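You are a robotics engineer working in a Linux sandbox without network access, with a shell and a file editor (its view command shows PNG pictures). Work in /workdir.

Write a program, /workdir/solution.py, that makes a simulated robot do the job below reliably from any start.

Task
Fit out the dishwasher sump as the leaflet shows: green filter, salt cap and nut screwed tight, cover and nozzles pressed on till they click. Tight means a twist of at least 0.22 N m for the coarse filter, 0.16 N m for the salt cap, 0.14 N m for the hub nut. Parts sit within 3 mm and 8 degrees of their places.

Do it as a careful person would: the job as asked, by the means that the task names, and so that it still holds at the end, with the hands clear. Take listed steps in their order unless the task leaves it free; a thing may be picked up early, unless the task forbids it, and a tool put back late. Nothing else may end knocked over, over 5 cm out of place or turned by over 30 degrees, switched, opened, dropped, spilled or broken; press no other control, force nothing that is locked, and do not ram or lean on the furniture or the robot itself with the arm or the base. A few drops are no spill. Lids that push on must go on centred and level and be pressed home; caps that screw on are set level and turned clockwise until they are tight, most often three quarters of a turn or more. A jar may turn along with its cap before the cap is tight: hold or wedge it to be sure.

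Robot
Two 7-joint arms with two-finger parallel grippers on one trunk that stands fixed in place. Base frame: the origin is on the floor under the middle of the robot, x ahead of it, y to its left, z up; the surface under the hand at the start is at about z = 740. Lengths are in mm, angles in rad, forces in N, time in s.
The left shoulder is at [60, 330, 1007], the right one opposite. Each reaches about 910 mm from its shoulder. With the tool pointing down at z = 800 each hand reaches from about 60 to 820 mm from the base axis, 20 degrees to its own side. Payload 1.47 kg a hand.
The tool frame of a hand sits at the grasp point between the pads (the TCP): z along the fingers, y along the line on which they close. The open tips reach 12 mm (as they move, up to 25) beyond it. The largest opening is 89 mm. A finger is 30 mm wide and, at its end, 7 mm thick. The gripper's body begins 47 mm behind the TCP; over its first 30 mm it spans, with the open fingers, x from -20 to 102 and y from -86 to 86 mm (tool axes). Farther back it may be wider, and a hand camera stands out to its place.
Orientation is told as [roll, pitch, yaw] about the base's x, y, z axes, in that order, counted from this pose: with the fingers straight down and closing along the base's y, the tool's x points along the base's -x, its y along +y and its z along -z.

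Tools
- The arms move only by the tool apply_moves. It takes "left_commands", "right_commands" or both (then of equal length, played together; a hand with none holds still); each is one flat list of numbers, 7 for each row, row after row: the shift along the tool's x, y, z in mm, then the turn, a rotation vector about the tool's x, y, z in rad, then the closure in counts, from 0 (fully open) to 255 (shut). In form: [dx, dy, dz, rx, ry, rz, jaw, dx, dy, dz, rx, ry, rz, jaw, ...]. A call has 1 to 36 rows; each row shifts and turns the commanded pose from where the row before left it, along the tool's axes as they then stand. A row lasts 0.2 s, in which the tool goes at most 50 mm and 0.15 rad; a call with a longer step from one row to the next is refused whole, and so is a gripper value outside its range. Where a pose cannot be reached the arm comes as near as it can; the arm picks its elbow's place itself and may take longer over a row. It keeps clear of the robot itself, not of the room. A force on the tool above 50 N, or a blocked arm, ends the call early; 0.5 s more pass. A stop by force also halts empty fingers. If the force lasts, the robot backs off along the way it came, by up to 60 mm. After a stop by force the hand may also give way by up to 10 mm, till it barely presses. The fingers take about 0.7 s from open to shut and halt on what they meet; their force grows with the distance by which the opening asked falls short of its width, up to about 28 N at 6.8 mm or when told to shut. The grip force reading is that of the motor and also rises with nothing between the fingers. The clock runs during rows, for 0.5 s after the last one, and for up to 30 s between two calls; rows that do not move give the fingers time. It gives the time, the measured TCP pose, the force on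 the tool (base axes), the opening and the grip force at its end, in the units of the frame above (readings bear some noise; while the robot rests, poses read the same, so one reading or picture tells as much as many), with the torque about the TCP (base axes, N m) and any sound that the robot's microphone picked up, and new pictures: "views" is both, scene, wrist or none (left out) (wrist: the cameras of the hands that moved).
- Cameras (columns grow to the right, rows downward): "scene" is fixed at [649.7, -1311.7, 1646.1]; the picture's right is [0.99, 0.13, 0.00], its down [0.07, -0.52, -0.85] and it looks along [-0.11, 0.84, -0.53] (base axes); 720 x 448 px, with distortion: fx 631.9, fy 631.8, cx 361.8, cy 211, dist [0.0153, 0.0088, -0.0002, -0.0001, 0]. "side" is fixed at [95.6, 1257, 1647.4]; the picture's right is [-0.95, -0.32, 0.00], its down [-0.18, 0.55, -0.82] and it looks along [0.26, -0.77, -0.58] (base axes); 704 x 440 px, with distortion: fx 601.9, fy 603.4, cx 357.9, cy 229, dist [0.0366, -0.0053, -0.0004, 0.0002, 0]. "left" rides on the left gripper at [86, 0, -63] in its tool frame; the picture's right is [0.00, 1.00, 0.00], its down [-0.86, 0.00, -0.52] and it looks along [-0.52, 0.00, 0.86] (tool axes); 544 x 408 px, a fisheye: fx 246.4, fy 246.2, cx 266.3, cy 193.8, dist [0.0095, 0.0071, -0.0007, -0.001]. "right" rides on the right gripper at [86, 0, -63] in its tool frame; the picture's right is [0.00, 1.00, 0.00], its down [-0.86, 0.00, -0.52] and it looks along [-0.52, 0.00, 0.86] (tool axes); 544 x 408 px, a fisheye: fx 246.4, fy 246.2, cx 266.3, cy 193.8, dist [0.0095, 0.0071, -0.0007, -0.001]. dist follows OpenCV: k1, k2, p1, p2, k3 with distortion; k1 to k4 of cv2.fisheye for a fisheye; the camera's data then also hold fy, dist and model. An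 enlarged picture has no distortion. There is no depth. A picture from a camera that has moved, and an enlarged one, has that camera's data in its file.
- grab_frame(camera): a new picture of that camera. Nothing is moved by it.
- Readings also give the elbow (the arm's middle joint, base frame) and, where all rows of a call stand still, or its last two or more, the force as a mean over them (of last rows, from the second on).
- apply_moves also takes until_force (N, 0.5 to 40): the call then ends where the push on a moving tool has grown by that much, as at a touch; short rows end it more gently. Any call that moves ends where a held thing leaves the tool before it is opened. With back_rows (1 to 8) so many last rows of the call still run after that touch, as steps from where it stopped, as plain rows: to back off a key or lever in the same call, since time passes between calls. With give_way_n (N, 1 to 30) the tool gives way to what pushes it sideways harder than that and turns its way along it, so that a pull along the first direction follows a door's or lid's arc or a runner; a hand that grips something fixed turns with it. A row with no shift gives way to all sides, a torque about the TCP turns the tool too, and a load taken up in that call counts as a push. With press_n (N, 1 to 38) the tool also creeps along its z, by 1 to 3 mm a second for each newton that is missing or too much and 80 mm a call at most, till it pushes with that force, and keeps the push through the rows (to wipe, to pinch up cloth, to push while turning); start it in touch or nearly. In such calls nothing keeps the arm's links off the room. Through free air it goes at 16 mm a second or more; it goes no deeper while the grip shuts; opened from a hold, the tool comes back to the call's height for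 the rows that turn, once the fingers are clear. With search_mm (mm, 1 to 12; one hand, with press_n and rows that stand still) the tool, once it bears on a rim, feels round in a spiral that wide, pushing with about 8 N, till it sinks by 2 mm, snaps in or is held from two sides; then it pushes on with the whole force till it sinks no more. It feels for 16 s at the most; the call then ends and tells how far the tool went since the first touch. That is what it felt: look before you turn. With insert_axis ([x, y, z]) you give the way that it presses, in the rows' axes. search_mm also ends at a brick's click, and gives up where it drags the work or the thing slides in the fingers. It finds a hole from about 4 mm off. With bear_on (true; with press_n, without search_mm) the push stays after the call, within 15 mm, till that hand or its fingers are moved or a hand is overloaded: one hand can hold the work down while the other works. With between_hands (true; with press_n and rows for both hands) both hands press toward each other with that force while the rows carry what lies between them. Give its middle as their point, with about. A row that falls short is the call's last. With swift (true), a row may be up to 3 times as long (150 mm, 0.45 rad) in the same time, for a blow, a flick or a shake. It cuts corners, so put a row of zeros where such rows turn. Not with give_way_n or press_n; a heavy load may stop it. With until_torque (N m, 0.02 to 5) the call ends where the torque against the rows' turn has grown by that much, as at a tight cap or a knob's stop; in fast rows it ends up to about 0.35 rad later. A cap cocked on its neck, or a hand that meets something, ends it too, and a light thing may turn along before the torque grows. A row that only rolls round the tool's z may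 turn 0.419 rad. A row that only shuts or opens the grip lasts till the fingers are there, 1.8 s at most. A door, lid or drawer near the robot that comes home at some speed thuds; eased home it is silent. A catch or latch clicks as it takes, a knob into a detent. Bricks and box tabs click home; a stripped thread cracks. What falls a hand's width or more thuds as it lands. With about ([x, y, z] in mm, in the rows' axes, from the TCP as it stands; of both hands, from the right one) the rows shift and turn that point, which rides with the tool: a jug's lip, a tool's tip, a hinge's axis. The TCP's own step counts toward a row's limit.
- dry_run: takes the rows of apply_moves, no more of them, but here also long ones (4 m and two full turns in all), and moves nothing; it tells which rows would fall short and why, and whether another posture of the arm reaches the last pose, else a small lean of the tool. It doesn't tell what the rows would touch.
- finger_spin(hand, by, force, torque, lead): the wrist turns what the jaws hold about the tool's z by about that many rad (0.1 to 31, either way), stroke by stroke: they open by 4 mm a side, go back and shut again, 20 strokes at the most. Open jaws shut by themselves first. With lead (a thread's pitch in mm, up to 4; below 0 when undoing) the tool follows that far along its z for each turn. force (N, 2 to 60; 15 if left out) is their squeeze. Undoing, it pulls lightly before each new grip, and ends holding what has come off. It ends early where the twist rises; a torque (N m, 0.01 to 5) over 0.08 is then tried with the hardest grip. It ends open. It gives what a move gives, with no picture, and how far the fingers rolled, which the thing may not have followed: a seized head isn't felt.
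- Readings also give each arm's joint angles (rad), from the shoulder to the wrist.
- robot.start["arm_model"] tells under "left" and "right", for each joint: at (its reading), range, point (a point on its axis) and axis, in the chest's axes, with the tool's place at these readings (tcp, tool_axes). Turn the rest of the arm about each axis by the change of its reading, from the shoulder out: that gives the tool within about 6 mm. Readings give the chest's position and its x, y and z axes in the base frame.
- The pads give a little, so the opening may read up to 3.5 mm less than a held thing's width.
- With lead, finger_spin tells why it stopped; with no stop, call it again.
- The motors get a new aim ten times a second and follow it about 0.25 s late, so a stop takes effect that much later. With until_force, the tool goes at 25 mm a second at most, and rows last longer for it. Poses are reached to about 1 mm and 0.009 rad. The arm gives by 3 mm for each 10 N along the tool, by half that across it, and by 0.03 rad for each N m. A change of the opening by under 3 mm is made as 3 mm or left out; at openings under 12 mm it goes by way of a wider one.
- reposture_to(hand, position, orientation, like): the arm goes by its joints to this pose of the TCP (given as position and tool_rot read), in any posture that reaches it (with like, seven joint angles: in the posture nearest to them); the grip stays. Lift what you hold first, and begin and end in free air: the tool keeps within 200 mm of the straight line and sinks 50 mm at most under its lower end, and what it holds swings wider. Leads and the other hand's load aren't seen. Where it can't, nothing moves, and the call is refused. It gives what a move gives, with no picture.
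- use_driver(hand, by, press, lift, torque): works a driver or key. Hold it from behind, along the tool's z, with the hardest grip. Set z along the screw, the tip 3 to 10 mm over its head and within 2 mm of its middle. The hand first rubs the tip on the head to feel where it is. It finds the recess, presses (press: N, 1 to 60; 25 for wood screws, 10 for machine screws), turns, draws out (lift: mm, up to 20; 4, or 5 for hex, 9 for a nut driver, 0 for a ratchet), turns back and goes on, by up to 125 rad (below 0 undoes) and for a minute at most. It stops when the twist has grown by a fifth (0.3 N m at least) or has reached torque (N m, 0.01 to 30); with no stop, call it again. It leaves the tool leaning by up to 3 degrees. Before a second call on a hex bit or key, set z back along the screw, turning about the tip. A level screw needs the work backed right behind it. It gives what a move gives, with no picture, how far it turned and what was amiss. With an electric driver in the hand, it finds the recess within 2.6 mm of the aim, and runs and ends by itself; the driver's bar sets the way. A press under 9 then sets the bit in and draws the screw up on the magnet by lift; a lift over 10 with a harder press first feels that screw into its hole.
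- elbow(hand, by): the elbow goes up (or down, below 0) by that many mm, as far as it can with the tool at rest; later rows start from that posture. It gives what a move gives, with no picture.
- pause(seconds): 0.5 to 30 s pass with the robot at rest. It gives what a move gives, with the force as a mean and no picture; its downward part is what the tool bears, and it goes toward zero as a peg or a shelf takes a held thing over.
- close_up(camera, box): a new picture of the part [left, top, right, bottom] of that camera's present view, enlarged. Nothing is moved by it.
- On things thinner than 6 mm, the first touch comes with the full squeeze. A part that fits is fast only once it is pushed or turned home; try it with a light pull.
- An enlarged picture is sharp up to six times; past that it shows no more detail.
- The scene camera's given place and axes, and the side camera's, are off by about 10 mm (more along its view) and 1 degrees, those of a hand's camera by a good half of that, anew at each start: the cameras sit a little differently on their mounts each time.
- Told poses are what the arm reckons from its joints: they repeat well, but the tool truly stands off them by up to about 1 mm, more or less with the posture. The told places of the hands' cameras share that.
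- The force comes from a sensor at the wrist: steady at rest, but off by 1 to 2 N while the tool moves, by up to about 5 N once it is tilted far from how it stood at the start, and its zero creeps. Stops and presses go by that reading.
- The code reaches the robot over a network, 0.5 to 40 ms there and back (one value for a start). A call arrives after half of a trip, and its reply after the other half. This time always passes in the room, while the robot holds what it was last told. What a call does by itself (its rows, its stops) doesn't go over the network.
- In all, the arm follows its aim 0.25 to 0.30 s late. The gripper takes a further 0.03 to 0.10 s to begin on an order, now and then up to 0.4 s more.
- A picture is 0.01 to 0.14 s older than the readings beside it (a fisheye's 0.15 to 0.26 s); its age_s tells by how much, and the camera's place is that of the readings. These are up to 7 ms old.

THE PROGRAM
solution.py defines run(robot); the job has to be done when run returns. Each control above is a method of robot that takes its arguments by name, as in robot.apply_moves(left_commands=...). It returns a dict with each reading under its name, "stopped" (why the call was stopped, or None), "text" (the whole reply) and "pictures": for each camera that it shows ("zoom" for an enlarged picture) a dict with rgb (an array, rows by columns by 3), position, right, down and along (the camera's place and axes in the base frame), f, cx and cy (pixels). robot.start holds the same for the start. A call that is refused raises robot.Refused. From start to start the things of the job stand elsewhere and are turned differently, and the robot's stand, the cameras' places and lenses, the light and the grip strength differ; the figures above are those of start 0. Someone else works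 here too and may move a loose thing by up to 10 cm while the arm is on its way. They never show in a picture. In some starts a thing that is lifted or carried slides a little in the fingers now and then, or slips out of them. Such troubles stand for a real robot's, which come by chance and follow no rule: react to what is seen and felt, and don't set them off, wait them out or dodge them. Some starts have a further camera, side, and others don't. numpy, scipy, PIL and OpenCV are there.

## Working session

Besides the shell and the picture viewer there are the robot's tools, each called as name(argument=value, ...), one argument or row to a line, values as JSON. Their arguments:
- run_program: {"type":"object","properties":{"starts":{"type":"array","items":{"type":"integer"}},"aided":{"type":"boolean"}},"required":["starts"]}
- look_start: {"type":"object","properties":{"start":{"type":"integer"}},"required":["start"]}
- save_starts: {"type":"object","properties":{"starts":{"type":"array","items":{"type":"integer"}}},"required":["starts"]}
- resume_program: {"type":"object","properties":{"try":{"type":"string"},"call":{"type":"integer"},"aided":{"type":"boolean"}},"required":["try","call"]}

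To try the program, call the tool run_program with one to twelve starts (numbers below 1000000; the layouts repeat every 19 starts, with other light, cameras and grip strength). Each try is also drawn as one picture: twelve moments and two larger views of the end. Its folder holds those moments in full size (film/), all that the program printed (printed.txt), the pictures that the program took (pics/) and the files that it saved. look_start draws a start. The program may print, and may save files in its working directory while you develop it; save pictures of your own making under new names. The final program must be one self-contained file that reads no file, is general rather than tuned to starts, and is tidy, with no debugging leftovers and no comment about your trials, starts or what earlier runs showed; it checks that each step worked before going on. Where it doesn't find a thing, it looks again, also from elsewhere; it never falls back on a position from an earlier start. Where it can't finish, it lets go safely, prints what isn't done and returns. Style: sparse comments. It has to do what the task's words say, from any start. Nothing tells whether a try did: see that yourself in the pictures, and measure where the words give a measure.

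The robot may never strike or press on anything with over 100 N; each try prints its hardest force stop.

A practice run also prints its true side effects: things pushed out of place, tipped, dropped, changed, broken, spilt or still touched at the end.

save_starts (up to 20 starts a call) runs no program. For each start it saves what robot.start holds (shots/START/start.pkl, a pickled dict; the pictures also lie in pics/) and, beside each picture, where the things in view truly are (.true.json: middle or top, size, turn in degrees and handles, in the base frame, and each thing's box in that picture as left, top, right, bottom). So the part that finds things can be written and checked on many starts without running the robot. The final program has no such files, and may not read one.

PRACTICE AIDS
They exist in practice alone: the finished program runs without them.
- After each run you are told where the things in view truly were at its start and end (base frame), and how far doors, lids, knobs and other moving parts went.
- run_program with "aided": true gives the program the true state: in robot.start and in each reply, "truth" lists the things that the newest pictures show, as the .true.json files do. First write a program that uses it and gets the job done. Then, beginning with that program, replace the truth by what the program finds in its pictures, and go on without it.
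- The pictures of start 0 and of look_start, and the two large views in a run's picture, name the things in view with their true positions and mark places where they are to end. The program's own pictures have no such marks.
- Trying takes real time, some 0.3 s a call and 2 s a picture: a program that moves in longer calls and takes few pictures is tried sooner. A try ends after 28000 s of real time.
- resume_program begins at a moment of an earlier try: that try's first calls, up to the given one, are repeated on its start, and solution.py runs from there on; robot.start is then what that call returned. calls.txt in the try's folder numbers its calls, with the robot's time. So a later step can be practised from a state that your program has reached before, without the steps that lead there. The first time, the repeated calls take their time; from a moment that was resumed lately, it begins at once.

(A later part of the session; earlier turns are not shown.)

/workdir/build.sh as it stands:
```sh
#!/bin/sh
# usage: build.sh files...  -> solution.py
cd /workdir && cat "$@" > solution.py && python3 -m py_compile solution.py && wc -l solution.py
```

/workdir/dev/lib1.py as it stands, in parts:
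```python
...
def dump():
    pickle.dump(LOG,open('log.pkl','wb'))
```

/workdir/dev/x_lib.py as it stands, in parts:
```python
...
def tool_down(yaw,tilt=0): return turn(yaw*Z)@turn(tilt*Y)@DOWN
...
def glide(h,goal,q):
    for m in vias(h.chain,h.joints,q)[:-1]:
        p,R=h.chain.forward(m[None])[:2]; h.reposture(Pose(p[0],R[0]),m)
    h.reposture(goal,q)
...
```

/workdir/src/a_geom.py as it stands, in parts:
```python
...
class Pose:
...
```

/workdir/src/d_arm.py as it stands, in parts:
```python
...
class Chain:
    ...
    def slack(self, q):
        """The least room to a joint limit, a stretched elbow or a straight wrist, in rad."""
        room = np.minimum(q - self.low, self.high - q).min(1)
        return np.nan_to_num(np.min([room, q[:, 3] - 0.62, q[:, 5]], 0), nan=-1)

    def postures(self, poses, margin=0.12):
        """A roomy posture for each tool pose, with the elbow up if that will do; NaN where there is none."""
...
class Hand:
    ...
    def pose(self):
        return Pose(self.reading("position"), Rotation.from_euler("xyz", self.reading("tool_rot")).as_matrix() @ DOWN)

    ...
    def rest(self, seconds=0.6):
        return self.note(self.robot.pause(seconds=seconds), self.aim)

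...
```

```bash
cd /workdir; cat dev/x_lib.py; echo ------; cat dev/x_res.py; echo ------; cat dev/x2.py; echo -----; cat dev/x4.py; echo ----; cat dev/x3.py
```

```text
# ---- experiment helpers
import pickle, os, time
np.set_printoptions(precision=2, suppress=True, linewidth=200)
NSHOT=[0]
def draw(view, items, name):
    im=view.rgb[:,:,::-1].copy()
    for shape,pose in items:
        P,_=view.edges(shape,pose)
        for u in view.project(pose(P)): cv2.circle(im,tuple(int(x) for x in u*16),12,(255,0,255),-1,cv2.LINE_AA,4)
    NSHOT[0]+=1
    cv2.imwrite('o_%03d_%s.png'%(NSHOT[0],name.replace(' ','_')),im)
def tell(tag,h,r):
    t=r['text']; extra=[l for l in t.split('\n') if not any(l.startswith(k) for k in ('time','left_','right_','chest','left joints','right joints'))]
    print('  ',tag,'t',r['time'],'p',h.pose.p,'F',h.reading('ft_force'),'T',h.reading('torque'),'w',h.width,'|',' / '.join(extra)[:400])
def ps(p): return '%s ax %s yaw %.1f'%(p.p,np.degrees(p.axis[:2]),np.degrees(p.yaw))
def tool_down(yaw,tilt=0): return turn(yaw*Z)@turn(tilt*Y)@DOWN
def vias(chain,q0,q1,depth=3):
    P,R=chain.forward(np.linspace(q0,q1,9))[:2]
    L=np.linspace(P[0],P[-1],9)
    if depth==0 or (np.linalg.norm(P-L,axis=1).max()<90 and (L-P)[:,2].max()<22): return [q1]
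    m=chain.solve(L[4][None],R[4][None],((q0+q1)/2)[None])[0]
    if np.isnan(m[0]) or chain.slack(m[None])[0]<0.05: return [q1]
    return vias(chain,q0,m,depth-1)+vias(chain,m,q1,depth-1)
def glide(h,goal,q):
    for m in vias(h.chain,h.joints,q)[:-1]:
        p,R=h.chain.forward(m[None])[:2]; h.reposture(Pose(p[0],R[0]),m)
    h.reposture(goal,q)
def go(h,goal,high=950):
    q=h.chain.postures([goal])[0]
    if np.isnan(q[0]): print('NO IK',goal.p); return False
    if h.aim.p[2]<high-1: h.move(Pose([*h.aim.p[:2],high],h.aim.R))
    up=Pose([*goal.p[:2],max(high,goal.p[2])],goal.R)
    q=h.chain.solve(up.p[None],up.R[None],q[None])[0]
    glide(h,up,q)
    if up.p[2]>goal.p[2]: h.move(goal)
    return True
def gaze(h,point,dist,yaw,tilt,off=0.1):
    R=tool_down(yaw,tilt); a=R@turn(-off*Y)@h.lens.told.axis
    return Pose(point-a*dist-R@h.lens.told.p,R)
def calibrate(h,sump):
    s=1 if h.side=='left' else -1; views=[]
    c=sump([0,0,70])
    for yaw,tilt,d in ((0.2,0.25,330),(0.3,-0.3,300),(1.3,-0.2,300),(1.5,0.5,260),(2.9,0.3,280),(2.6,0.0,260)):
        if go(h,gaze(h,c,d,s*yaw,tilt),930):
            h.rest(); views.append(h.look(c,150))
            if len(views)==1: sump,_=fit(SUMP,sump,views,(8,6,4,3,2,1.5,1),doubt((30,30,5),(.02,.02,.2)))
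    sump,a=fit(SUMP,sump,views,(4,3,3,2,2,1.5,1,.7,.5,.4,.4),doubt((30,30,5),(.003,.003,.2)),Pose(sump.p,turn(sump.yaw*Z)),lens=h.lens)
    m=h.lens.told.inv()@h.lens.mount
    print(h.side,'sump',ps(sump),'agree %.2f'%a,'mount',m.p,np.degrees(turn_of(m.R)))
    for v in views:
        p,a=fit(SUMP,sump,[v],(.7,.5,.4,.4)); print('    ',p.p-sump.p,np.degrees(turn_of(p.R@sump.R.T)),round(a,2))
    draw(views[0],[(SUMP,sump)],'sump')
    return sump
FINE=(1.5,1,.7,.5,.4,.3,.3)
def locate(h,name,pose,yaw,dyaw):
    sh=SHAPES[name]; c=pose(sh.centre); views=[]
    top=pose(sh.points)[:,2].max()
    for y,z in ((yaw+dyaw,110),(yaw,55)):
        z+=max(0,sh.radius-45)
        go(h,Pose([*c[:2],top+z],tool_down(y)),max(880,top+z)); h.rest(); views.append(h.look(c,sh.radius+14))
    best=max((fit(sh,pose.turned(turn(t),c),views,(3,2,2)+FINE) for t in [0*X]+[.2*heading(k*TAU/4) for k in range(4)]),key=lambda r:r[1])
    print(name,'at',ps(best[0]),'agree %.2f'%best[1])
    draw(views[1],[(sh,best[0])],name)
    return best[0]
def pick(h,name,pose,grasp,width,squeeze=0):
    sh=SHAPES[name]
    h.set_jaws(width+14)
    h.move(grasp+grasp.axis*-25)
    r=h.move(grasp,4,until_force=8)
    if r['stopped']: tell('descend',h,r)
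    r=h.set_jaws(squeeze); tell('closed',h,r)
    held=h.pose.inv()@pose
    r=h.move(h.aim+70*Z,25); h.rest()
    return inhand(h,name,held)
def inhand(h,name,held):
    sh=SHAPES[name]; v=h.look((h.pose@held)(sh.centre),sh.radius+5)
    p,a=fit(sh,v.tool@held,[v],FINE,doubt((1,.5,1),(.02,.04,.04),v.tool.R))
    new=v.tool.inv()@p
    print('   in hand',new(sh.centre),'moved',new(sh.centre)-held(sh.centre),np.degrees(turn_of(new.R@held.R.T)),'agree %.2f'%a,'w',h.width,'F',h.reading('ft_force'))
    draw(v,[(sh,p)],name+'_held')
    return new
def grasp_on(pose,point,yaw,width,depth=0,x=0,upright=False):
    R=(np.eye(3) if upright else swing(Z,pose.axis))@tool_down(yaw)
    return Pose(pose(point)+R@[-x,0,depth-reach(width)],R)
def seat_tool(held,seat,yaw=None):
    g=seat@held.inv()
    if yaw is not None:
        g=g.turned(turn(wrap(yaw-bearing(g.R[:,1])+np.pi/2)*Z),seat.p)
    return g
------

def setup(robot):
    rd=pickle.load(open('/workdir/shots/0/start.pkl','rb')); st=dict(rd); rd.update(robot.start); robot.start=st
    cur=dict(rd); rd.update(st)
    L,R=Hand(robot,'left',rd),Hand(robot,'right',rd); rd.update(cur); L.aim=L.pose; R.aim=R.pose
    return L,R
def spin(h,a,step=0.15,**kw):
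    n=int(np.ceil(abs(a)/step)); return h.play([h.aim.spun(a*k/n) for k in range(1,n+1)],**kw)

def helix(h,a,step=0.15,lead=3.0,**kw):
    n=int(np.ceil(abs(a)/step)); return h.play([h.aim.spun(a*k/n)+-lead*a*k/n/TAU*Z for k in range(1,n+1)],**kw)
def loadcal(h,f):
    a,b,c,d=pickle.load(open(f,'rb')); h.lens.mount=Pose(c,d); return Pose(a,b)
def leave(L,sump,name,width,held):
    p=L.pose@held
    L.set_jaws(min(OPEN,width+12)); L.move(L.aim+70*Z); L.set_jaws(OPEN); L.rest()
    sh=SHAPES[name]; v=L.look(p(sh.centre),sh.radius+20,[(SUMP,sump)])
    p,a=fit(sh,p,[v],FINE); print('   seated',ps(sump.inv()@p),round(a,2)); draw(v,[(sh,p)],name+'_seated')
def put(L,name,held,seat,entry,pyaw=None,press=10):
    goal=seat_tool(held,seat,pyaw)
    go(L,goal+(entry+20)*Z); L.rest()
    held=inhand(L,name,held); goal=seat_tool(held,seat,pyaw)
    L.move(goal+(entry+3)*Z,10)
    r=L.move(goal+-3*Z,3,until_force=8); tell('down',L,r); print('    off',L.pose.p-goal.p)
    if press:
        r=L.play([L.aim]*5,press_n=press); tell('press',L,r); print('    off',L.pose.p-goal.p)
    return goal,held
def screw(L,wide,limit,stroke=np.pi,sense=1):
    tot=0
    for s in range(7):
        L.set_jaws(wide); r=spin(L,-stroke,0.4); r=L.set_jaws(0); tell('shut',L,r)
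        for k in range(3):
            j=L.joints[6]; a0=L.pose
            r=helix(L,stroke/3,0.15,until_torque=limit); tot+=turn_of(a0.R.T@L.pose.R)[2]; tell('turn %.1f'%tot,L,r)
            if r['stopped']:
                for j in range(5):
                    r=helix(L,0.03,0.015,0); tell('more',L,r)
                return
def get_nozzle(h,c,yaw,th=np.radians(10)):
    ax=heading(np.radians(yaw-90)); pose=Pose(np.array(c)-11*ax,swing(Z,ax)); ty=bearing(-ax); ty=wrap(ty+2.4)-2.4
    pose=locate(h,'nozzle',pose,ty,1.5 if ty<-2 else -1.5)
    ax=unit(pose.axis*[1,1,0]); R=tool_down(bearing(-ax))@turn(-th*Y)
    N=pose([0,0,13.5]); b=(9-1.2-26.7*np.sin(th))/np.cos(th)
    g=Pose(N+R@[11.7,0,b-reach(18)],R)
    h.set_jaws(30); h.move(g+25*Z); r=h.move(g,3,until_force=8); tell('descend',h,r); r=h.set_jaws(0); tell('closed',h,r)
    held=h.pose.inv()@pose; h.move(h.aim+60*Z,25); h.rest()
    return inhand(h,'nozzle',held)
def side_shot(robot,P,name,cam='scene',half=70):
    pic=robot.start['pictures'][cam]; d=P-pic['position']; u=pic['f']*np.array([d@pic['right'],d@pic['down']])/(d@pic['along'])+[pic['cx'],pic['cy']]
    z=robot.close_up(camera=cam,box=[int(u[0]-half),int(max(0,u[1]-half*.62)),int(u[0]+half),int(u[1]+half*.62)])['pictures']['zoom']
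    NSHOT[0]+=1; cv2.imwrite('o_%03d_%s.png'%(NSHOT[0],name),z['rgb'][::-1,::-1,::-1])
_note=Hand.note
def _n(self,reply,aim=None):
    for l in reply['text'].split('\n'):
        if 'heard' in l: print('      ** t',reply['time'],l)
    return _note(self,reply,aim)
Hand.note=_n
------
def steer(L,goal,dz,gain=0.5):
    e=(goal.p-L.pose.p)*[1,1,0]; a=L.aim+(gain*e*(np.abs(e)>0.15)+dz*Z)
    r=L.play([a]); L.aim=a; return r
def run(robot):
    L,R=setup(robot); L=R; R.jaw=255; loadcal(R,'/workdir/runs/013_start0/cal_right.pkl')
    N=SHAPES['nozzle'];  HOLE=Shape([],[(0,0,9,5.2)])
    goal=L.pose+[-0.15,0.16,-12.73]; seat=Pose(goal((-14.81,0.27,16.96))-11*Z); held=goal.inv()@seat
    hub=seat.p+[0.3,95,0]; down=(-L.aim.R[2]).tolist()
    def rehole(seat):
        goal=seat@held.inv(); L.move(Pose(goal.p+26*Z+[-65,0,0],goal.R),25); L.rest(); v=L.look(seat.p+9*Z,35,[(N,L.pose@held)])
        best=max((fit(HOLE,Pose(seat.turned(turn(a*Z),hub).p),[v],(2,1.5,1,.5,.4,.3),doubt((4,4,.01),.001)) for a in np.linspace(-.16,.16,9)),key=lambda r:r[1])
        seat=best[0]; goal=seat@held.inv()
        L.move(goal+30*Z+[5,0,0],25); L.rest(); v=L.look(seat.p+9*Z,25,[(N,L.pose@held)])
        new,s=fit(HOLE,seat,[v],(2,)+FINE,doubt((4,4,.01),.001)); return new,s
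    for tang,f in [(0,5),(0.8,5),(-0.8,5),(1.6,5),(-1.6,5),(0,3),(0,8),(2.4,5),(-2.4,5)]:
        old=seat; seat,s=rehole(seat); goal=seat@held.inv(); out=unit((seat.p-hub)*[1,1,0]); side=np.cross(Z,out)
        print('try',tang,f,'moved',seat.p-old.p,round(s,2))
        g=goal+(-4*out+tang*side); L.move(g+17*Z,10)
        for k in range(14):
            r=steer(L,g,-2); e=L.pose.p-goal.p; F=L.reading('ft_force')
            if F[2]>2.5: break
        print('   down',e,F)
        for k in range(3):
            L.aim=L.pose; r=L.play([L.aim+0.4*(j+1)*out for j in range(5)],press_n=f,insert_axis=down); print('   slide',L.pose.p-goal.p,L.reading('ft_force'),L.reading('torque'))
        L.move(L.aim+20*Z,3)
        v=L.look((L.pose@held)(N.centre),N.radius+5); p,a=fit(N,v.tool@held,[v],(2,)+FINE,doubt((.05,.5,2),(.02,.1,.04),v.tool.R)); new=v.tool.inv()@p
        print('   in hand moved',new(N.centre)-held(N.centre),np.degrees(turn_of(new.R@held.R.T)),'agree %.2f'%a)
-----
def run(robot):
    rd=dict(robot.start); H=[Hand(robot,s,rd) for s in ('left','right')]; out=[]
    def station(h,x,y,shoot=True):
        s=1 if h.side=='left' else -1
        G=Pose((x,s*y,1110),tool_down(s*0.2)); glide(h,G,h.chain.postures([G])[0])
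        if shoot:
            h.rest()
            for box in ([50,10,280,240],[252,10,482,240]):
                out.append((h.side,h.pose.p,h.width,robot.close_up(camera=h.side,box=box)['pictures']['zoom']))
    for h in H: station(h,310,500)
    for h in H:
        for x,y in ((590,420),(590,110),(320,150)): station(h,x,y)
        station(h,310,500,False)
    pickle.dump((robot.start,out),open('survey.pkl','wb'))
----
def flat_tool(b,dip=0.07): return turn(b*Z)@turn((-np.pi/2+dip)*Y)@DOWN@turn(np.pi*Z)
def run(robot):
    rd=dict(robot.start); L,R=Hand(robot,'left',rd),Hand(robot,'right',rd)
    go(L,Pose((250,520,1050),tool_down(1.2)))
    rng=np.random.default_rng(1); n=0; log=[]
    while n<70:
        p=np.array([rng.uniform(330,560),rng.uniform(-250,150),rng.uniform(930,1000)])
        G=Pose(p,tool_down(rng.uniform(-3.14,3.14)) if n%2==0 else flat_tool(rng.uniform(-0.8,2.4)))
        q=R.chain.postures([G])[0]
        if np.isnan(q[0]): continue
        n+=1; q0=R.joints; P=R.chain.forward(np.linspace(q0,q,21))[0]
        d=unit(P[-1]-P[0]); dev=np.linalg.norm((P-P[0])-np.outer((P-P[0])@d,d),axis=1).max()
        try: t0=rd['time']; r=R.reposture(G,q); res='ok %.1fs err %s'%(r['time']-t0,R.joints-q)
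        except robot.Refused as e: res='REFUSED '+str(e)
        open('log.txt','a').write(' '.join(str(x) for x in (n,q0,q,G.p.round(),round(bearing(G.axis),2),'sink %.0f dev %.0f'%(min(P[0,2],P[-1,2])-P[:,2].min(),dev),res))+'\n')
```

View /workdir/start0/pics/000_scene.png

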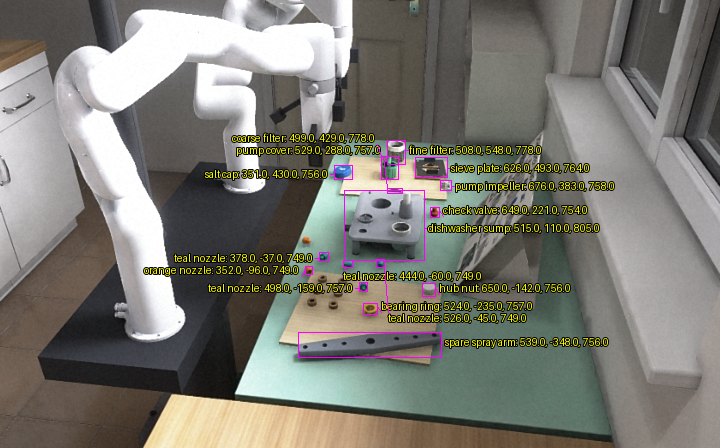

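```bash
cd /workdir; cat > dev/off.py <<'E'
import pickle, json, glob, os, time, sys
import numpy as np
def load(*files):
    g={}
    for f in files: exec(compile(open('/workdir/'+f).read(),f,'exec'),g)
    return g
E
cat > /tmp/t.py <<'E'
from off import *
globals().update(load('src/a_geom.py','src/b_parts.py','src/c_vision.py','src/d_arm.py','dev/x_lib.py'))
st=pickle.load(open('shots/0/start.pkl','rb'))
class Rb: start=st
for side,s in (('left',1),('right',-1)):
    h=Hand(Rb,side,dict(st))
    for z in (1110,1060):
      for x,y in ((310,500),(590,420),(590,110),(320,150),(560,420),(560,110)):
        out=[]
        for yaw in (-0.3,0,0.2,0.5,0.8,1.2):
            q=h.chain.postures([Pose((x,s*y,z),tool_down(s*yaw))])
            out.append('%5.2f'%h.chain.slack(q)[0])
        print(side,x,y,z,*out)
for n in range(19):
    st=pickle.load(open(f'shots/{n}/start.pkl','rb'))
    print(n,st['left_position'],st['right_position'],st['left_tool_rot'],st['left_joint angles'][0],st['right_joint angles'][0], list(st['pictures']))
E
./py /tmp/t.py
```

```text
left 310 500 1110  0.81  0.51  0.31  0.38  0.49  0.52
left 590 420 1110  0.38  0.28 -1.00  0.33  0.54  0.72
left 590 110 1110  0.25  0.31  0.49  0.49  0.49  0.49
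left 320 150 1110  0.55  0.52  0.72  1.02  1.04  1.04
left 560 420 1110  0.39 -1.00 -1.00  0.36  0.53  0.87
left 560 110 1110  0.24  0.33  0.53  0.67  0.67  0.67
left 310 500 1060  0.81  0.51  0.31  0.36  0.47  0.52
left 590 420 1060  0.38  0.27 -1.00  0.32  0.54  0.90
left 590 110 1060  0.26  0.31  0.51  0.70  0.70  0.70
left 320 150 1060  0.54  0.52  0.72  0.88  0.88  0.88
left 560 420 1060  0.39 -1.00 -1.00  0.34  0.53  0.93
left 560 110 1060  0.24  0.33  0.53  0.83  0.86  0.86
right 310 500 1110  0.81  0.51  0.31  0.38  0.49  0.52
right 590 420 1110  0.38  0.28 -1.00  0.32  0.54  0.72
right 590 110 1110  0.25  0.31  0.49  0.49  0.49  0.49
right 320 150 1110  0.55  0.52  0.72  1.02  1.04  1.04
right 560 420 1110  0.39 -1.00 -1.00  0.36  0.53  0.87
right 560 110 1110  0.24  0.33  0.53  0.67  0.67  0.67
right 310 500 1060  0.81  0.51  0.31  0.36  0.47  0.52
right 590 420 1060  0.38  0.27 -1.00  0.32  0.54  0.90
right 590 110 1060  0.26  0.31  0.51  0.71  0.71  0.71
right 320 150 1060  0.54  0.52  0.72  0.88  0.88  0.88
right 560 420 1060  0.39 -1.00 -1.00  0.34  0.53  0.93
right 560 110 1060  0.24  0.33  0.53  0.83  0.86  0.86
0 [372.1, 276.2, 1078.6] [386.4, -64.6, 1053.5] [0.002, -0.002, 0.002] 1.393 0.654 ['scene', 'right', 'left', 'side']
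1 [373.8, 116.5, 1093.1] [345.1, -185.0, 1122.5] [0.0, 0.0, 0.0] 0.913 1.101 ['scene', 'right', 'left', 'side']
2 [413.8, 206.7, 1081.5] [418.2, -198.3, 1036.5] [0.002, 0.002, 0.0] 0.654 1.4 ['scene', 'right', 'left', 'side']
3 [403.5, 227.4, 1051.8] [370.7, -126.3, 1122.4] [0.0, -0.002, 0.0] 0.642 1.019 ['scene', 'right', 'left', 'side']
4 [376.6, 106.2, 1125.6] [407.9, -218.2, 1061.5] [0.0, 0.0, 0.0] 0.885 1.367 ['scene', 'right', 'left', 'side']
5 [381.6, 89.5, 1121.2] [371.7, -275.8, 1078.0] [0.0, 0.0, 0.005] 0.665 1.257 ['scene', 'right', 'left', 'side']
6 [439.4, 145.5, 1034.6] [325.9, -217.1, 1126.6] [0.0, 0.0, 0.0] 0.702 1.134 ['scene', 'right', 'left', 'side']
7 [348.7, 177.9, 1112.6] [429.6, -171.7, 1039.9] [0.0, 0.0, 0.0] 0.911 1.436 ['scene', 'right', 'left', 'side']
8 [355.1, 164.8, 1119.0] [381.0, -89.9, 1080.5] [0.002, 0.0, -0.002] 1.058 0.789 ['scene', 'right', 'left', 'side']
9 [392.6, 244.8, 1069.7] [454.7, -83.1, 1049.4] [0.0, -0.002, 0.002] 1.433 0.464 ['scene', 'right', 'left', 'side']
10 [376.4, 108.0, 1101.3] [350.6, -175.0, 1110.6] [0.0, 0.0, 0.0] 0.768 1.105 ['scene', 'right', 'left', 'side']
11 [388.2, 55.1, 1065.1] [377.4, -268.2, 1123.7] [0.0, 0.0, 0.004] 0.595 1.319 ['scene', 'right', 'left', 'side']
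12 [432.4, 165.3, 1055.3] [363.3, -145.5, 1082.5] [0.0, 0.0, 0.002] 0.695 1.038 ['scene', 'right', 'left', 'side']
13 [418.4, 198.0, 1064.0] [368.0, -135.4, 1085.8] [0.0, 0.0, 0.0] 0.667 1.044 ['scene', 'right', 'left', 'side']
14 [443.6, 257.5, 1082.7] [427.5, -177.0, 1079.0] [0.0, 0.0, 0.002] 1.121 1.456 ['scene', 'right', 'left', 'side']
15 [393.7, 242.8, 1052.4] [381.0, -90.7, 1102.2] [0.0, 0.0, 0.0] 1.321 0.785 ['scene', 'right', 'left', 'side']
16 [385.1, 67.8, 1111.2] [422.5, -436.4, 1051.4] [-0.002, -0.002, -0.002] 0.656 -1.244 ['scene', 'right', 'left', 'side']
17 [379.8, 96.6, 1124.2] [350.2, -174.9, 1105.5] [0.0, 0.0, 0.002] 0.867 1.091 ['scene', 'right', 'left', 'side']
18 [446.1, 123.0, 1057.2] [419.3, -195.4, 1073.6] [0.0, 0.0, 0.0] 0.925 1.415 ['scene', 'right', 'left', 'side']
```

```bash
cd /workdir; cat > dev/x4.py <<'E'
def run(robot):
    rd=dict(robot.start); H=[Hand(robot,s,rd) for s in ('left','right')]; out=[]
    def station(h,x,y,shoot=True):
        s=1 if h.side=='left' else -1
        Gs=[Pose((x,s*y,1110),tool_down(s*a)) for a in (0,-0.15,0.15,-0.3,0.3,-0.45,0.45)]
        Q=h.chain.postures(Gs,0.2); k=np.flatnonzero(~np.isnan(Q[:,0]))[0]
        glide(h,Gs[k],Q[k])
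        if shoot:
            h.rest()
            for box in ([50,10,280,240],[252,10,482,240]):
                out.append((h.side,h.pose.p,h.width,robot.close_up(camera=h.side,box=box)['pictures']['zoom']))
    for h in H: station(h,300,470)
    for h in H:
        for x,y in ((570,440),(570,140),(300,160)): station(h,x,y)
        station(h,300,470,False)
    pickle.dump((robot.start,out),open('survey.pkl','wb'))
E
./build.sh src/a_geom.py src/b_parts.py src/c_vision.py src/d_arm.py dev/x_lib.py dev/x4.py
cat > /tmp/t.py <<'E'
from off import *
globals().update(load('src/a_geom.py','src/b_parts.py','src/c_vision.py','src/d_arm.py','dev/x_lib.py'))
st=pickle.load(open('shots/0/start.pkl','rb'))
class Rb: start=st
for side,s in (('left',1),('right',-1)):
    h=Hand(Rb,side,dict(st))
    for x,y in ((300,470),(570,440),(570,140),(300,160)):
        Gs=[Pose((x,s*y,1110),tool_down(s*a)) for a in (0,-0.15,0.15,-0.3,0.3,-0.45,0.45)]
        Q=h.chain.postures(Gs,0.2); k=np.flatnonzero(~np.isnan(Q[:,0]))[0]; print(side,x,y,k,Q[k])
print(st['arm_model']['left']['range'])
E
./py /tmp/t.py
```

```text
663 solution.py
left 300 470 0 [-0.53 -0.66  0.    2.21 -0.    1.6   2.61]
left 570 440 1 [ 0.22  0.19 -0.5   1.42  0.09  1.55  2.72]
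left 570 140 0 [-0.04  0.29  0.5   1.3  -0.14  1.59 -2.7 ]
left 300 160 0 [ 0.62 -0.61  0.    2.17 -0.    1.58 -2.53]
right 300 470 0 [-0.53 -0.66  0.    2.21  0.    1.6   2.61]
right 570 440 1 [ 0.22  0.19 -0.5   1.42  0.09  1.55  2.72]
right 570 140 0 [-0.04  0.29  0.5   1.3  -0.14  1.59 -2.7 ]
right 300 160 0 [ 0.62 -0.61  0.    2.17  0.    1.58 -2.53]
[[-3.05433, 3.05433], [-2.02458, 2.05949], [-3.05433, 3.05433], [-0.05236, 3.15905], [-3.05433, 3.05433], [-1.65806, 3.10669], [-3.05433, 3.05433]]
```

run_program(
  starts=[19,20,21,22,23,24],
)

```text
start 19: the program ran to its end; ended at 59 s after 34 calls; force stops 0; side effects: none; picture: runs/037_start19/film.png
truly, at the start (base frame, mm): dishwasher sump middle [515.0, 110.0, 805.0], turned -90.0 degrees; pump impeller middle [676.0, 384.0, 758.0], turned 147.0 degrees; check valve middle [649.0, 221.0, 754.0], turned 51.0 degrees; sieve plate middle [626.0, 493.0, 764.0], turned -82.0 degrees; fine filter middle [507.0, 549.0, 778.0], turned -13.0 degrees; bearing ring middle [524.0, -235.0, 757.0], turned -94.0 degrees; spare spray arm middle [539.0, -348.0, 756.0], turned 16.0 degrees; pump cover middle [529.0, 288.0, 757.0], turned 19.0 degrees; coarse filter middle [498.0, 429.0, 778.0], turned -89.0 degrees; salt cap middle [351.0, 430.0, 756.0], turned 144.0 degrees; hub nut middle [650.0, -142.0, 756.0], turned -112.0 degrees; orange nozzle middle [352.0, -95.0, 749.0], turned 29.0 degrees; teal nozzle middle [444.0, -59.0, 749.0], turned 103.0 degrees; teal nozzle middle [526.0, -45.0, 749.0], turned -3.0 degrees; teal nozzle middle [498.0, -159.0, 757.0], turned -150.0 degrees; teal nozzle middle [378.0, -37.0, 749.0], turned 153.0 degrees
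truly, at the end (base frame, mm): dishwasher sump middle [515.0, 110.0, 805.0], turned -90.0 degrees; pump impeller middle [676.0, 384.0, 758.0], turned 147.0 degrees; check valve middle [649.0, 221.0, 754.0], turned 51.0 degrees; sieve plate middle [626.0, 493.0, 764.0], turned -82.0 degrees; fine filter middle [507.0, 549.0, 778.0], turned -13.0 degrees; bearing ring middle [524.0, -235.0, 757.0], turned -94.0 degrees; spare spray arm middle [539.0, -348.0, 756.0], turned 16.0 degrees; pump cover middle [529.0, 288.0, 757.0], turned 19.0 degrees; coarse filter middle [498.0, 429.0, 778.0], turned -89.0 degrees; salt cap middle [351.0, 430.0, 756.0], turned 144.0 degrees; hub nut middle [650.0, -142.0, 756.0], turned -112.0 degrees; orange nozzle middle [352.0, -95.0, 749.0], turned 29.0 degrees; teal nozzle middle [444.0, -59.0, 749.0], turned 103.0 degrees; teal nozzle middle [526.0, -45.0, 749.0], turned -3.0 degrees; teal nozzle middle [498.0, -159.0, 757.0], turned -150.0 degrees; teal nozzle middle [378.0, -37.0, 749.0], turned 153.0 degrees

start 20: the program ran to its end; ended at 57 s after 34 calls; force stops 0; side effects: none; picture: runs/037_start20/film.png
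truly, at the start (base frame, mm): dishwasher sump middle [488.0, 20.0, 805.0], turned -91.0 degrees; pump impeller middle [498.0, 473.0, 750.0], turned 22.0 degrees; check valve middle [316.0, 219.0, 754.0], turned -4.0 degrees; sieve plate middle [716.0, 309.0, 754.0], turned 23.0 degrees; fine filter middle [394.0, 247.0, 778.0], turned 5.0 degrees; bearing ring middle [510.0, -305.0, 757.0], turned -90.0 degrees; spare spray arm middle [529.0, -436.0, 756.0], turned 169.0 degrees; pump cover middle [589.0, 206.0, 760.0], turned 10.0 degrees; coarse filter middle [494.0, 294.0, 778.0], turned -87.0 degrees; salt cap middle [388.0, 395.0, 757.0], turned 161.0 degrees; hub nut middle [312.0, -202.0, 748.0], turned -100.0 degrees; orange nozzle middle [312.0, -133.0, 749.0], turned -83.0 degrees; teal nozzle middle [433.0, -150.0, 749.0], turned 131.0 degrees; teal nozzle middle [650.0, -90.0, 749.0], turned -58.0 degrees; teal nozzle middle [596.0, -200.0, 757.0], turned -145.0 degrees; teal nozzle middle [453.0, -190.0, 757.0], turned -99.0 degrees
truly, at the end (base frame, mm): dishwasher sump middle [488.0, 20.0, 805.0], turned -91.0 degrees; pump impeller middle [498.0, 473.0, 750.0], turned 22.0 degrees; check valve middle [316.0, 219.0, 754.0], turned -4.0 degrees; sieve plate middle [716.0, 309.0, 754.0], turned 23.0 degrees; fine filter middle [394.0, 247.0, 778.0], turned 5.0 degrees; bearing ring middle [510.0, -305.0, 757.0], turned -90.0 degrees; spare spray arm middle [529.0, -436.0, 756.0], turned 169.0 degrees; pump cover middle [589.0, 206.0, 760.0], turned 10.0 degrees; coarse filter middle [494.0, 294.0, 778.0], turned -87.0 degrees; salt cap middle [388.0, 395.0, 757.0], turned 161.0 degrees; hub nut middle [312.0, -202.0, 748.0], turned -100.0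 degrees; orange nozzle middle [312.0, -133.0, 749.0], turned -83.0 degrees; teal nozzle middle [433.0, -150.0, 749.0], turned 131.0 degrees; teal nozzle middle [650.0, -90.0, 749.0], turned -58.0 degrees; teal nozzle middle [596.0, -200.0, 757.0], turned -145.0 degrees; teal nozzle middle [453.0, -190.0, 757.0], turned -99.0 degrees

start 21: the program ran to its end; ended at 57 s after 34 calls; force stops 0; side effects: none; picture: runs/037_start21/film.png
truly, at the start (base frame, mm): dishwasher sump middle [502.0, 75.0, 805.0], turned -95.0 degrees; pump impeller middle [325.0, 299.0, 754.0], turned 98.0 degrees; check valve middle [519.0, 244.0, 751.0], turned -120.0 degrees; sieve plate middle [656.0, 440.0, 761.0], turned -40.0 degrees; fine filter middle [437.0, 527.0, 778.0], turned 109.0 degrees; bearing ring middle [527.0, -281.0, 757.0], turned -92.0 degrees; spare spray arm middle [585.0, -438.0, 753.0], turned 169.0 degrees; pump cover middle [655.0, 287.0, 760.0], turned -167.0 degrees; coarse filter middle [483.0, 396.0, 778.0], turned -93.0 degrees; salt cap middle [357.0, 437.0, 757.0], turned -37.0 degrees; hub nut middle [346.0, 25.0, 748.0], turned 36.0 degrees; orange nozzle middle [577.0, -104.0, 749.0], turned -76.0 degrees; teal nozzle middle [319.0, -375.0, 749.0], turned 102.0 degrees; teal nozzle middle [505.0, -209.0, 757.0], turned -102.0 degrees; teal nozzle middle [595.0, -304.0, 757.0], turned -7.0 degrees; teal nozzle middle [585.0, -221.0, 757.0], turned -125.0 degrees
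truly, at the end (base frame, mm): dishwasher sump middle [502.0, 75.0, 805.0], turned -95.0 degrees; pump impeller middle [325.0, 299.0, 754.0], turned 98.0 degrees; check valve middle [519.0, 244.0, 751.0], turned -120.0 degrees; sieve plate middle [656.0, 440.0, 761.0], turned -40.0 degrees; fine filter middle [437.0, 527.0, 778.0], turned 109.0 degrees; bearing ring middle [527.0, -281.0, 757.0], turned -92.0 degrees; spare spray arm middle [585.0, -438.0, 753.0], turned 169.0 degrees; pump cover middle [655.0, 287.0, 760.0], turned -167.0 degrees; coarse filter middle [483.0, 396.0, 778.0], turned -93.0 degrees; salt cap middle [357.0, 437.0, 757.0], turned -37.0 degrees; hub nut middle [346.0, 25.0, 748.0], turned 36.0 degrees; orange nozzle middle [577.0, -104.0, 749.0], turned -76.0 degrees; teal nozzle middle [319.0, -375.0, 749.0], turned 102.0 degrees; teal nozzle middle [505.0, -209.0, 757.0], turned -102.0 degrees; teal nozzle middle [595.0, -304.0, 757.0], turned -7.0 degrees; teal nozzle middle [585.0, -221.0, 757.0], turned -125.0 degrees

start 22: the program ran to its end; ended at 58 s after 34 calls; force stops 0; side effects: none; picture: runs/037_start22/film.png
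truly, at the start (base frame, mm): dishwasher sump middle [480.0, 80.0, 805.0], turned -89.0 degrees; pump impeller middle [312.0, 81.0, 750.0], turned 27.0 degrees; check valve middle [264.0, 424.0, 751.0], turned 103.0 degrees; sieve plate middle [555.0, 519.0, 757.0], turned 163.0 degrees; fine filter middle [423.0, 530.0, 774.0], turned 32.0 degrees; bearing ring middle [460.0, -255.0, 757.0], turned -90.0 degrees; spare spray arm middle [455.0, -412.0, 755.0], turned -42.0 degrees; pump cover middle [312.0, 294.0, 760.0], turned 70.0 degrees; coarse filter middle [481.0, 332.0, 778.0], turned -167.0 degrees; salt cap middle [308.0, 182.0, 749.0], turned -163.0 degrees; hub nut middle [466.0, -95.0, 748.0], turned -76.0 degrees; orange nozzle middle [315.0, -136.0, 757.0], turned -107.0 degrees; teal nozzle middle [282.0, -33.0, 749.0], turned 29.0 degrees; teal nozzle middle [592.0, -49.0, 749.0], turned 86.0 degrees; teal nozzle middle [315.0, 18.0, 749.0], turned -29.0 degrees; teal nozzle middle [509.0, -224.0, 757.0], turned -168.0 degrees
truly, at the end (base frame, mm): dishwasher sump middle [480.0, 80.0, 805.0], turned -89.0 degrees; pump impeller middle [312.0, 81.0, 750.0], turned 27.0 degrees; check valve middle [264.0, 424.0, 751.0], turned 103.0 degrees; sieve plate middle [555.0, 519.0, 757.0], turned 163.0 degrees; fine filter middle [423.0, 530.0, 774.0], turned 32.0 degrees; bearing ring middle [460.0, -255.0, 757.0], turned -90.0 degrees; spare spray arm middle [455.0, -412.0, 755.0], turned -42.0 degrees; pump cover middle [312.0, 294.0, 760.0], turned 70.0 degrees; coarse filter middle [481.0, 332.0, 778.0], turned -167.0 degrees; salt cap middle [308.0, 182.0, 749.0], turned -163.0 degrees; hub nut middle [466.0, -95.0, 748.0], turned -76.0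 degrees; orange nozzle middle [315.0, -136.0, 757.0], turned -107.0 degrees; teal nozzle middle [282.0, -33.0, 749.0], turned 29.0 degrees; teal nozzle middle [592.0, -49.0, 749.0], turned 86.0 degrees; teal nozzle middle [315.0, 18.0, 749.0], turned -29.0 degrees; teal nozzle middle [509.0, -224.0, 757.0], turned -168.0 degrees

start 23: the program ran to its end; ended at 56 s after 34 calls; force stops 0; side effects: none; picture: runs/037_start23/film.png
truly, at the start (base frame, mm): dishwasher sump middle [648.0, -87.0, 805.0], turned 177.0 degrees; pump impeller middle [439.0, 283.0, 755.0], turned -3.0 degrees; check valve middle [468.0, -29.0, 754.0], turned -166.0 degrees; sieve plate middle [713.0, 146.0, 761.0], turned -13.0 degrees; fine filter middle [573.0, 345.0, 778.0], turned 39.0 degrees; bearing ring middle [630.0, -395.0, 757.0], turned -90.0 degrees; spare spray arm middle [619.0, -485.0, 756.0], turned 0.0 degrees; pump cover middle [439.0, 64.0, 752.0], turned -15.0 degrees; coarse filter middle [598.0, 220.0, 778.0], turned 70.0 degrees; salt cap middle [695.0, 352.0, 754.0], turned 46.0 degrees; hub nut middle [475.0, -576.0, 748.0], turned 154.0 degrees; orange nozzle middle [444.0, -237.0, 749.0], turned 27.0 degrees; teal nozzle middle [441.0, -100.0, 749.0], turned 92.0 degrees; teal nozzle middle [654.0, -279.0, 757.0], turned -154.0 degrees; teal nozzle middle [483.0, -74.0, 749.0], turned -167.0 degrees; teal nozzle middle [413.0, -145.0, 749.0], turned -10.0 degrees
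truly, at the end (base frame, mm): dishwasher sump middle [648.0, -87.0, 805.0], turned 177.0 degrees; pump impeller middle [439.0, 283.0, 755.0], turned -3.0 degrees; check valve middle [468.0, -29.0, 754.0], turned -166.0 degrees; sieve plate middle [713.0, 146.0, 761.0], turned -13.0 degrees; fine filter middle [573.0, 345.0, 778.0], turned 39.0 degrees; bearing ring middle [630.0, -395.0, 757.0], turned -90.0 degrees; spare spray arm middle [619.0, -485.0, 756.0], turned 0.0 degrees; pump cover middle [439.0, 64.0, 752.0], turned -15.0 degrees; coarse filter middle [598.0, 220.0, 778.0], turned 70.0 degrees; salt cap middle [695.0, 352.0, 754.0], turned 46.0 degrees; hub nut middle [475.0, -576.0, 748.0], turned 154.0 degrees; orange nozzle middle [444.0, -237.0, 749.0], turned 27.0 degrees; teal nozzle middle [441.0, -100.0, 749.0], turned 92.0 degrees; teal nozzle middle [654.0, -279.0, 757.0], turned -154.0 degrees; teal nozzle middle [483.0, -74.0, 749.0], turned -167.0 degrees; teal nozzle middle [413.0, -145.0, 749.0], turned -10.0 degrees

start 24: the program ran to its end; ended at 58 s after 34 calls; force stops 0; side effects: none; picture: runs/037_start24/film.png
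truly, at the start (base frame, mm): dishwasher sump middle [399.0, -78.0, 805.0], turned -90.0 degrees; pump impeller middle [576.0, -69.0, 750.0], turned 153.0 degrees; check valve middle [468.0, -234.0, 754.0], turned 6.0 degrees; sieve plate middle [582.0, 319.0, 759.0], turned 35.0 degrees; fine filter middle [419.0, 428.0, 770.0], turned 2.0 degrees; bearing ring middle [418.0, -443.0, 757.0], turned -89.0 degrees; spare spray arm middle [396.0, -612.0, 753.0], turned -166.0 degrees; pump cover middle [296.0, 165.0, 760.0], turned 19.0 degrees; coarse filter middle [354.0, 244.0, 778.0], turned -20.0 degrees; salt cap middle [263.0, 361.0, 757.0], turned 174.0 degrees; hub nut middle [258.0, -307.0, 753.0], turned 127.0 degrees; orange nozzle middle [244.0, -201.0, 749.0], turned 161.0 degrees; teal nozzle middle [212.0, -366.0, 749.0], turned 141.0 degrees; teal nozzle middle [418.0, -519.0, 757.0], turned 48.0 degrees; teal nozzle middle [361.0, -246.0, 749.0], turned -1.0 degrees; teal nozzle middle [267.0, -102.0, 749.0], turned 8.0 degrees
truly, at the end (base frame, mm): dishwasher sump middle [399.0, -78.0, 805.0], turned -90.0 degrees; pump impeller middle [576.0, -69.0, 750.0], turned 153.0 degrees; check valve middle [468.0, -234.0, 754.0], turned 6.0 degrees; sieve plate middle [582.0, 319.0, 759.0], turned 35.0 degrees; fine filter middle [419.0, 428.0, 770.0], turned 2.0 degrees; bearing ring middle [418.0, -443.0, 757.0], turned -89.0 degrees; spare spray arm middle [396.0, -612.0, 753.0], turned -166.0 degrees; pump cover middle [296.0, 165.0, 760.0], turned 19.0 degrees; coarse filter middle [354.0, 244.0, 778.0], turned -20.0 degrees; salt cap middle [263.0, 361.0, 757.0], turned 174.0 degrees; hub nut middle [258.0, -307.0, 753.0], turned 127.0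 degrees; orange nozzle middle [244.0, -201.0, 749.0], turned 161.0 degrees; teal nozzle middle [212.0, -366.0, 749.0], turned 141.0 degrees; teal nozzle middle [418.0, -519.0, 757.0], turned 48.0 degrees; teal nozzle middle [361.0, -246.0, 749.0], turned -1.0 degrees; teal nozzle middle [267.0, -102.0, 749.0], turned 8.0 degrees
```

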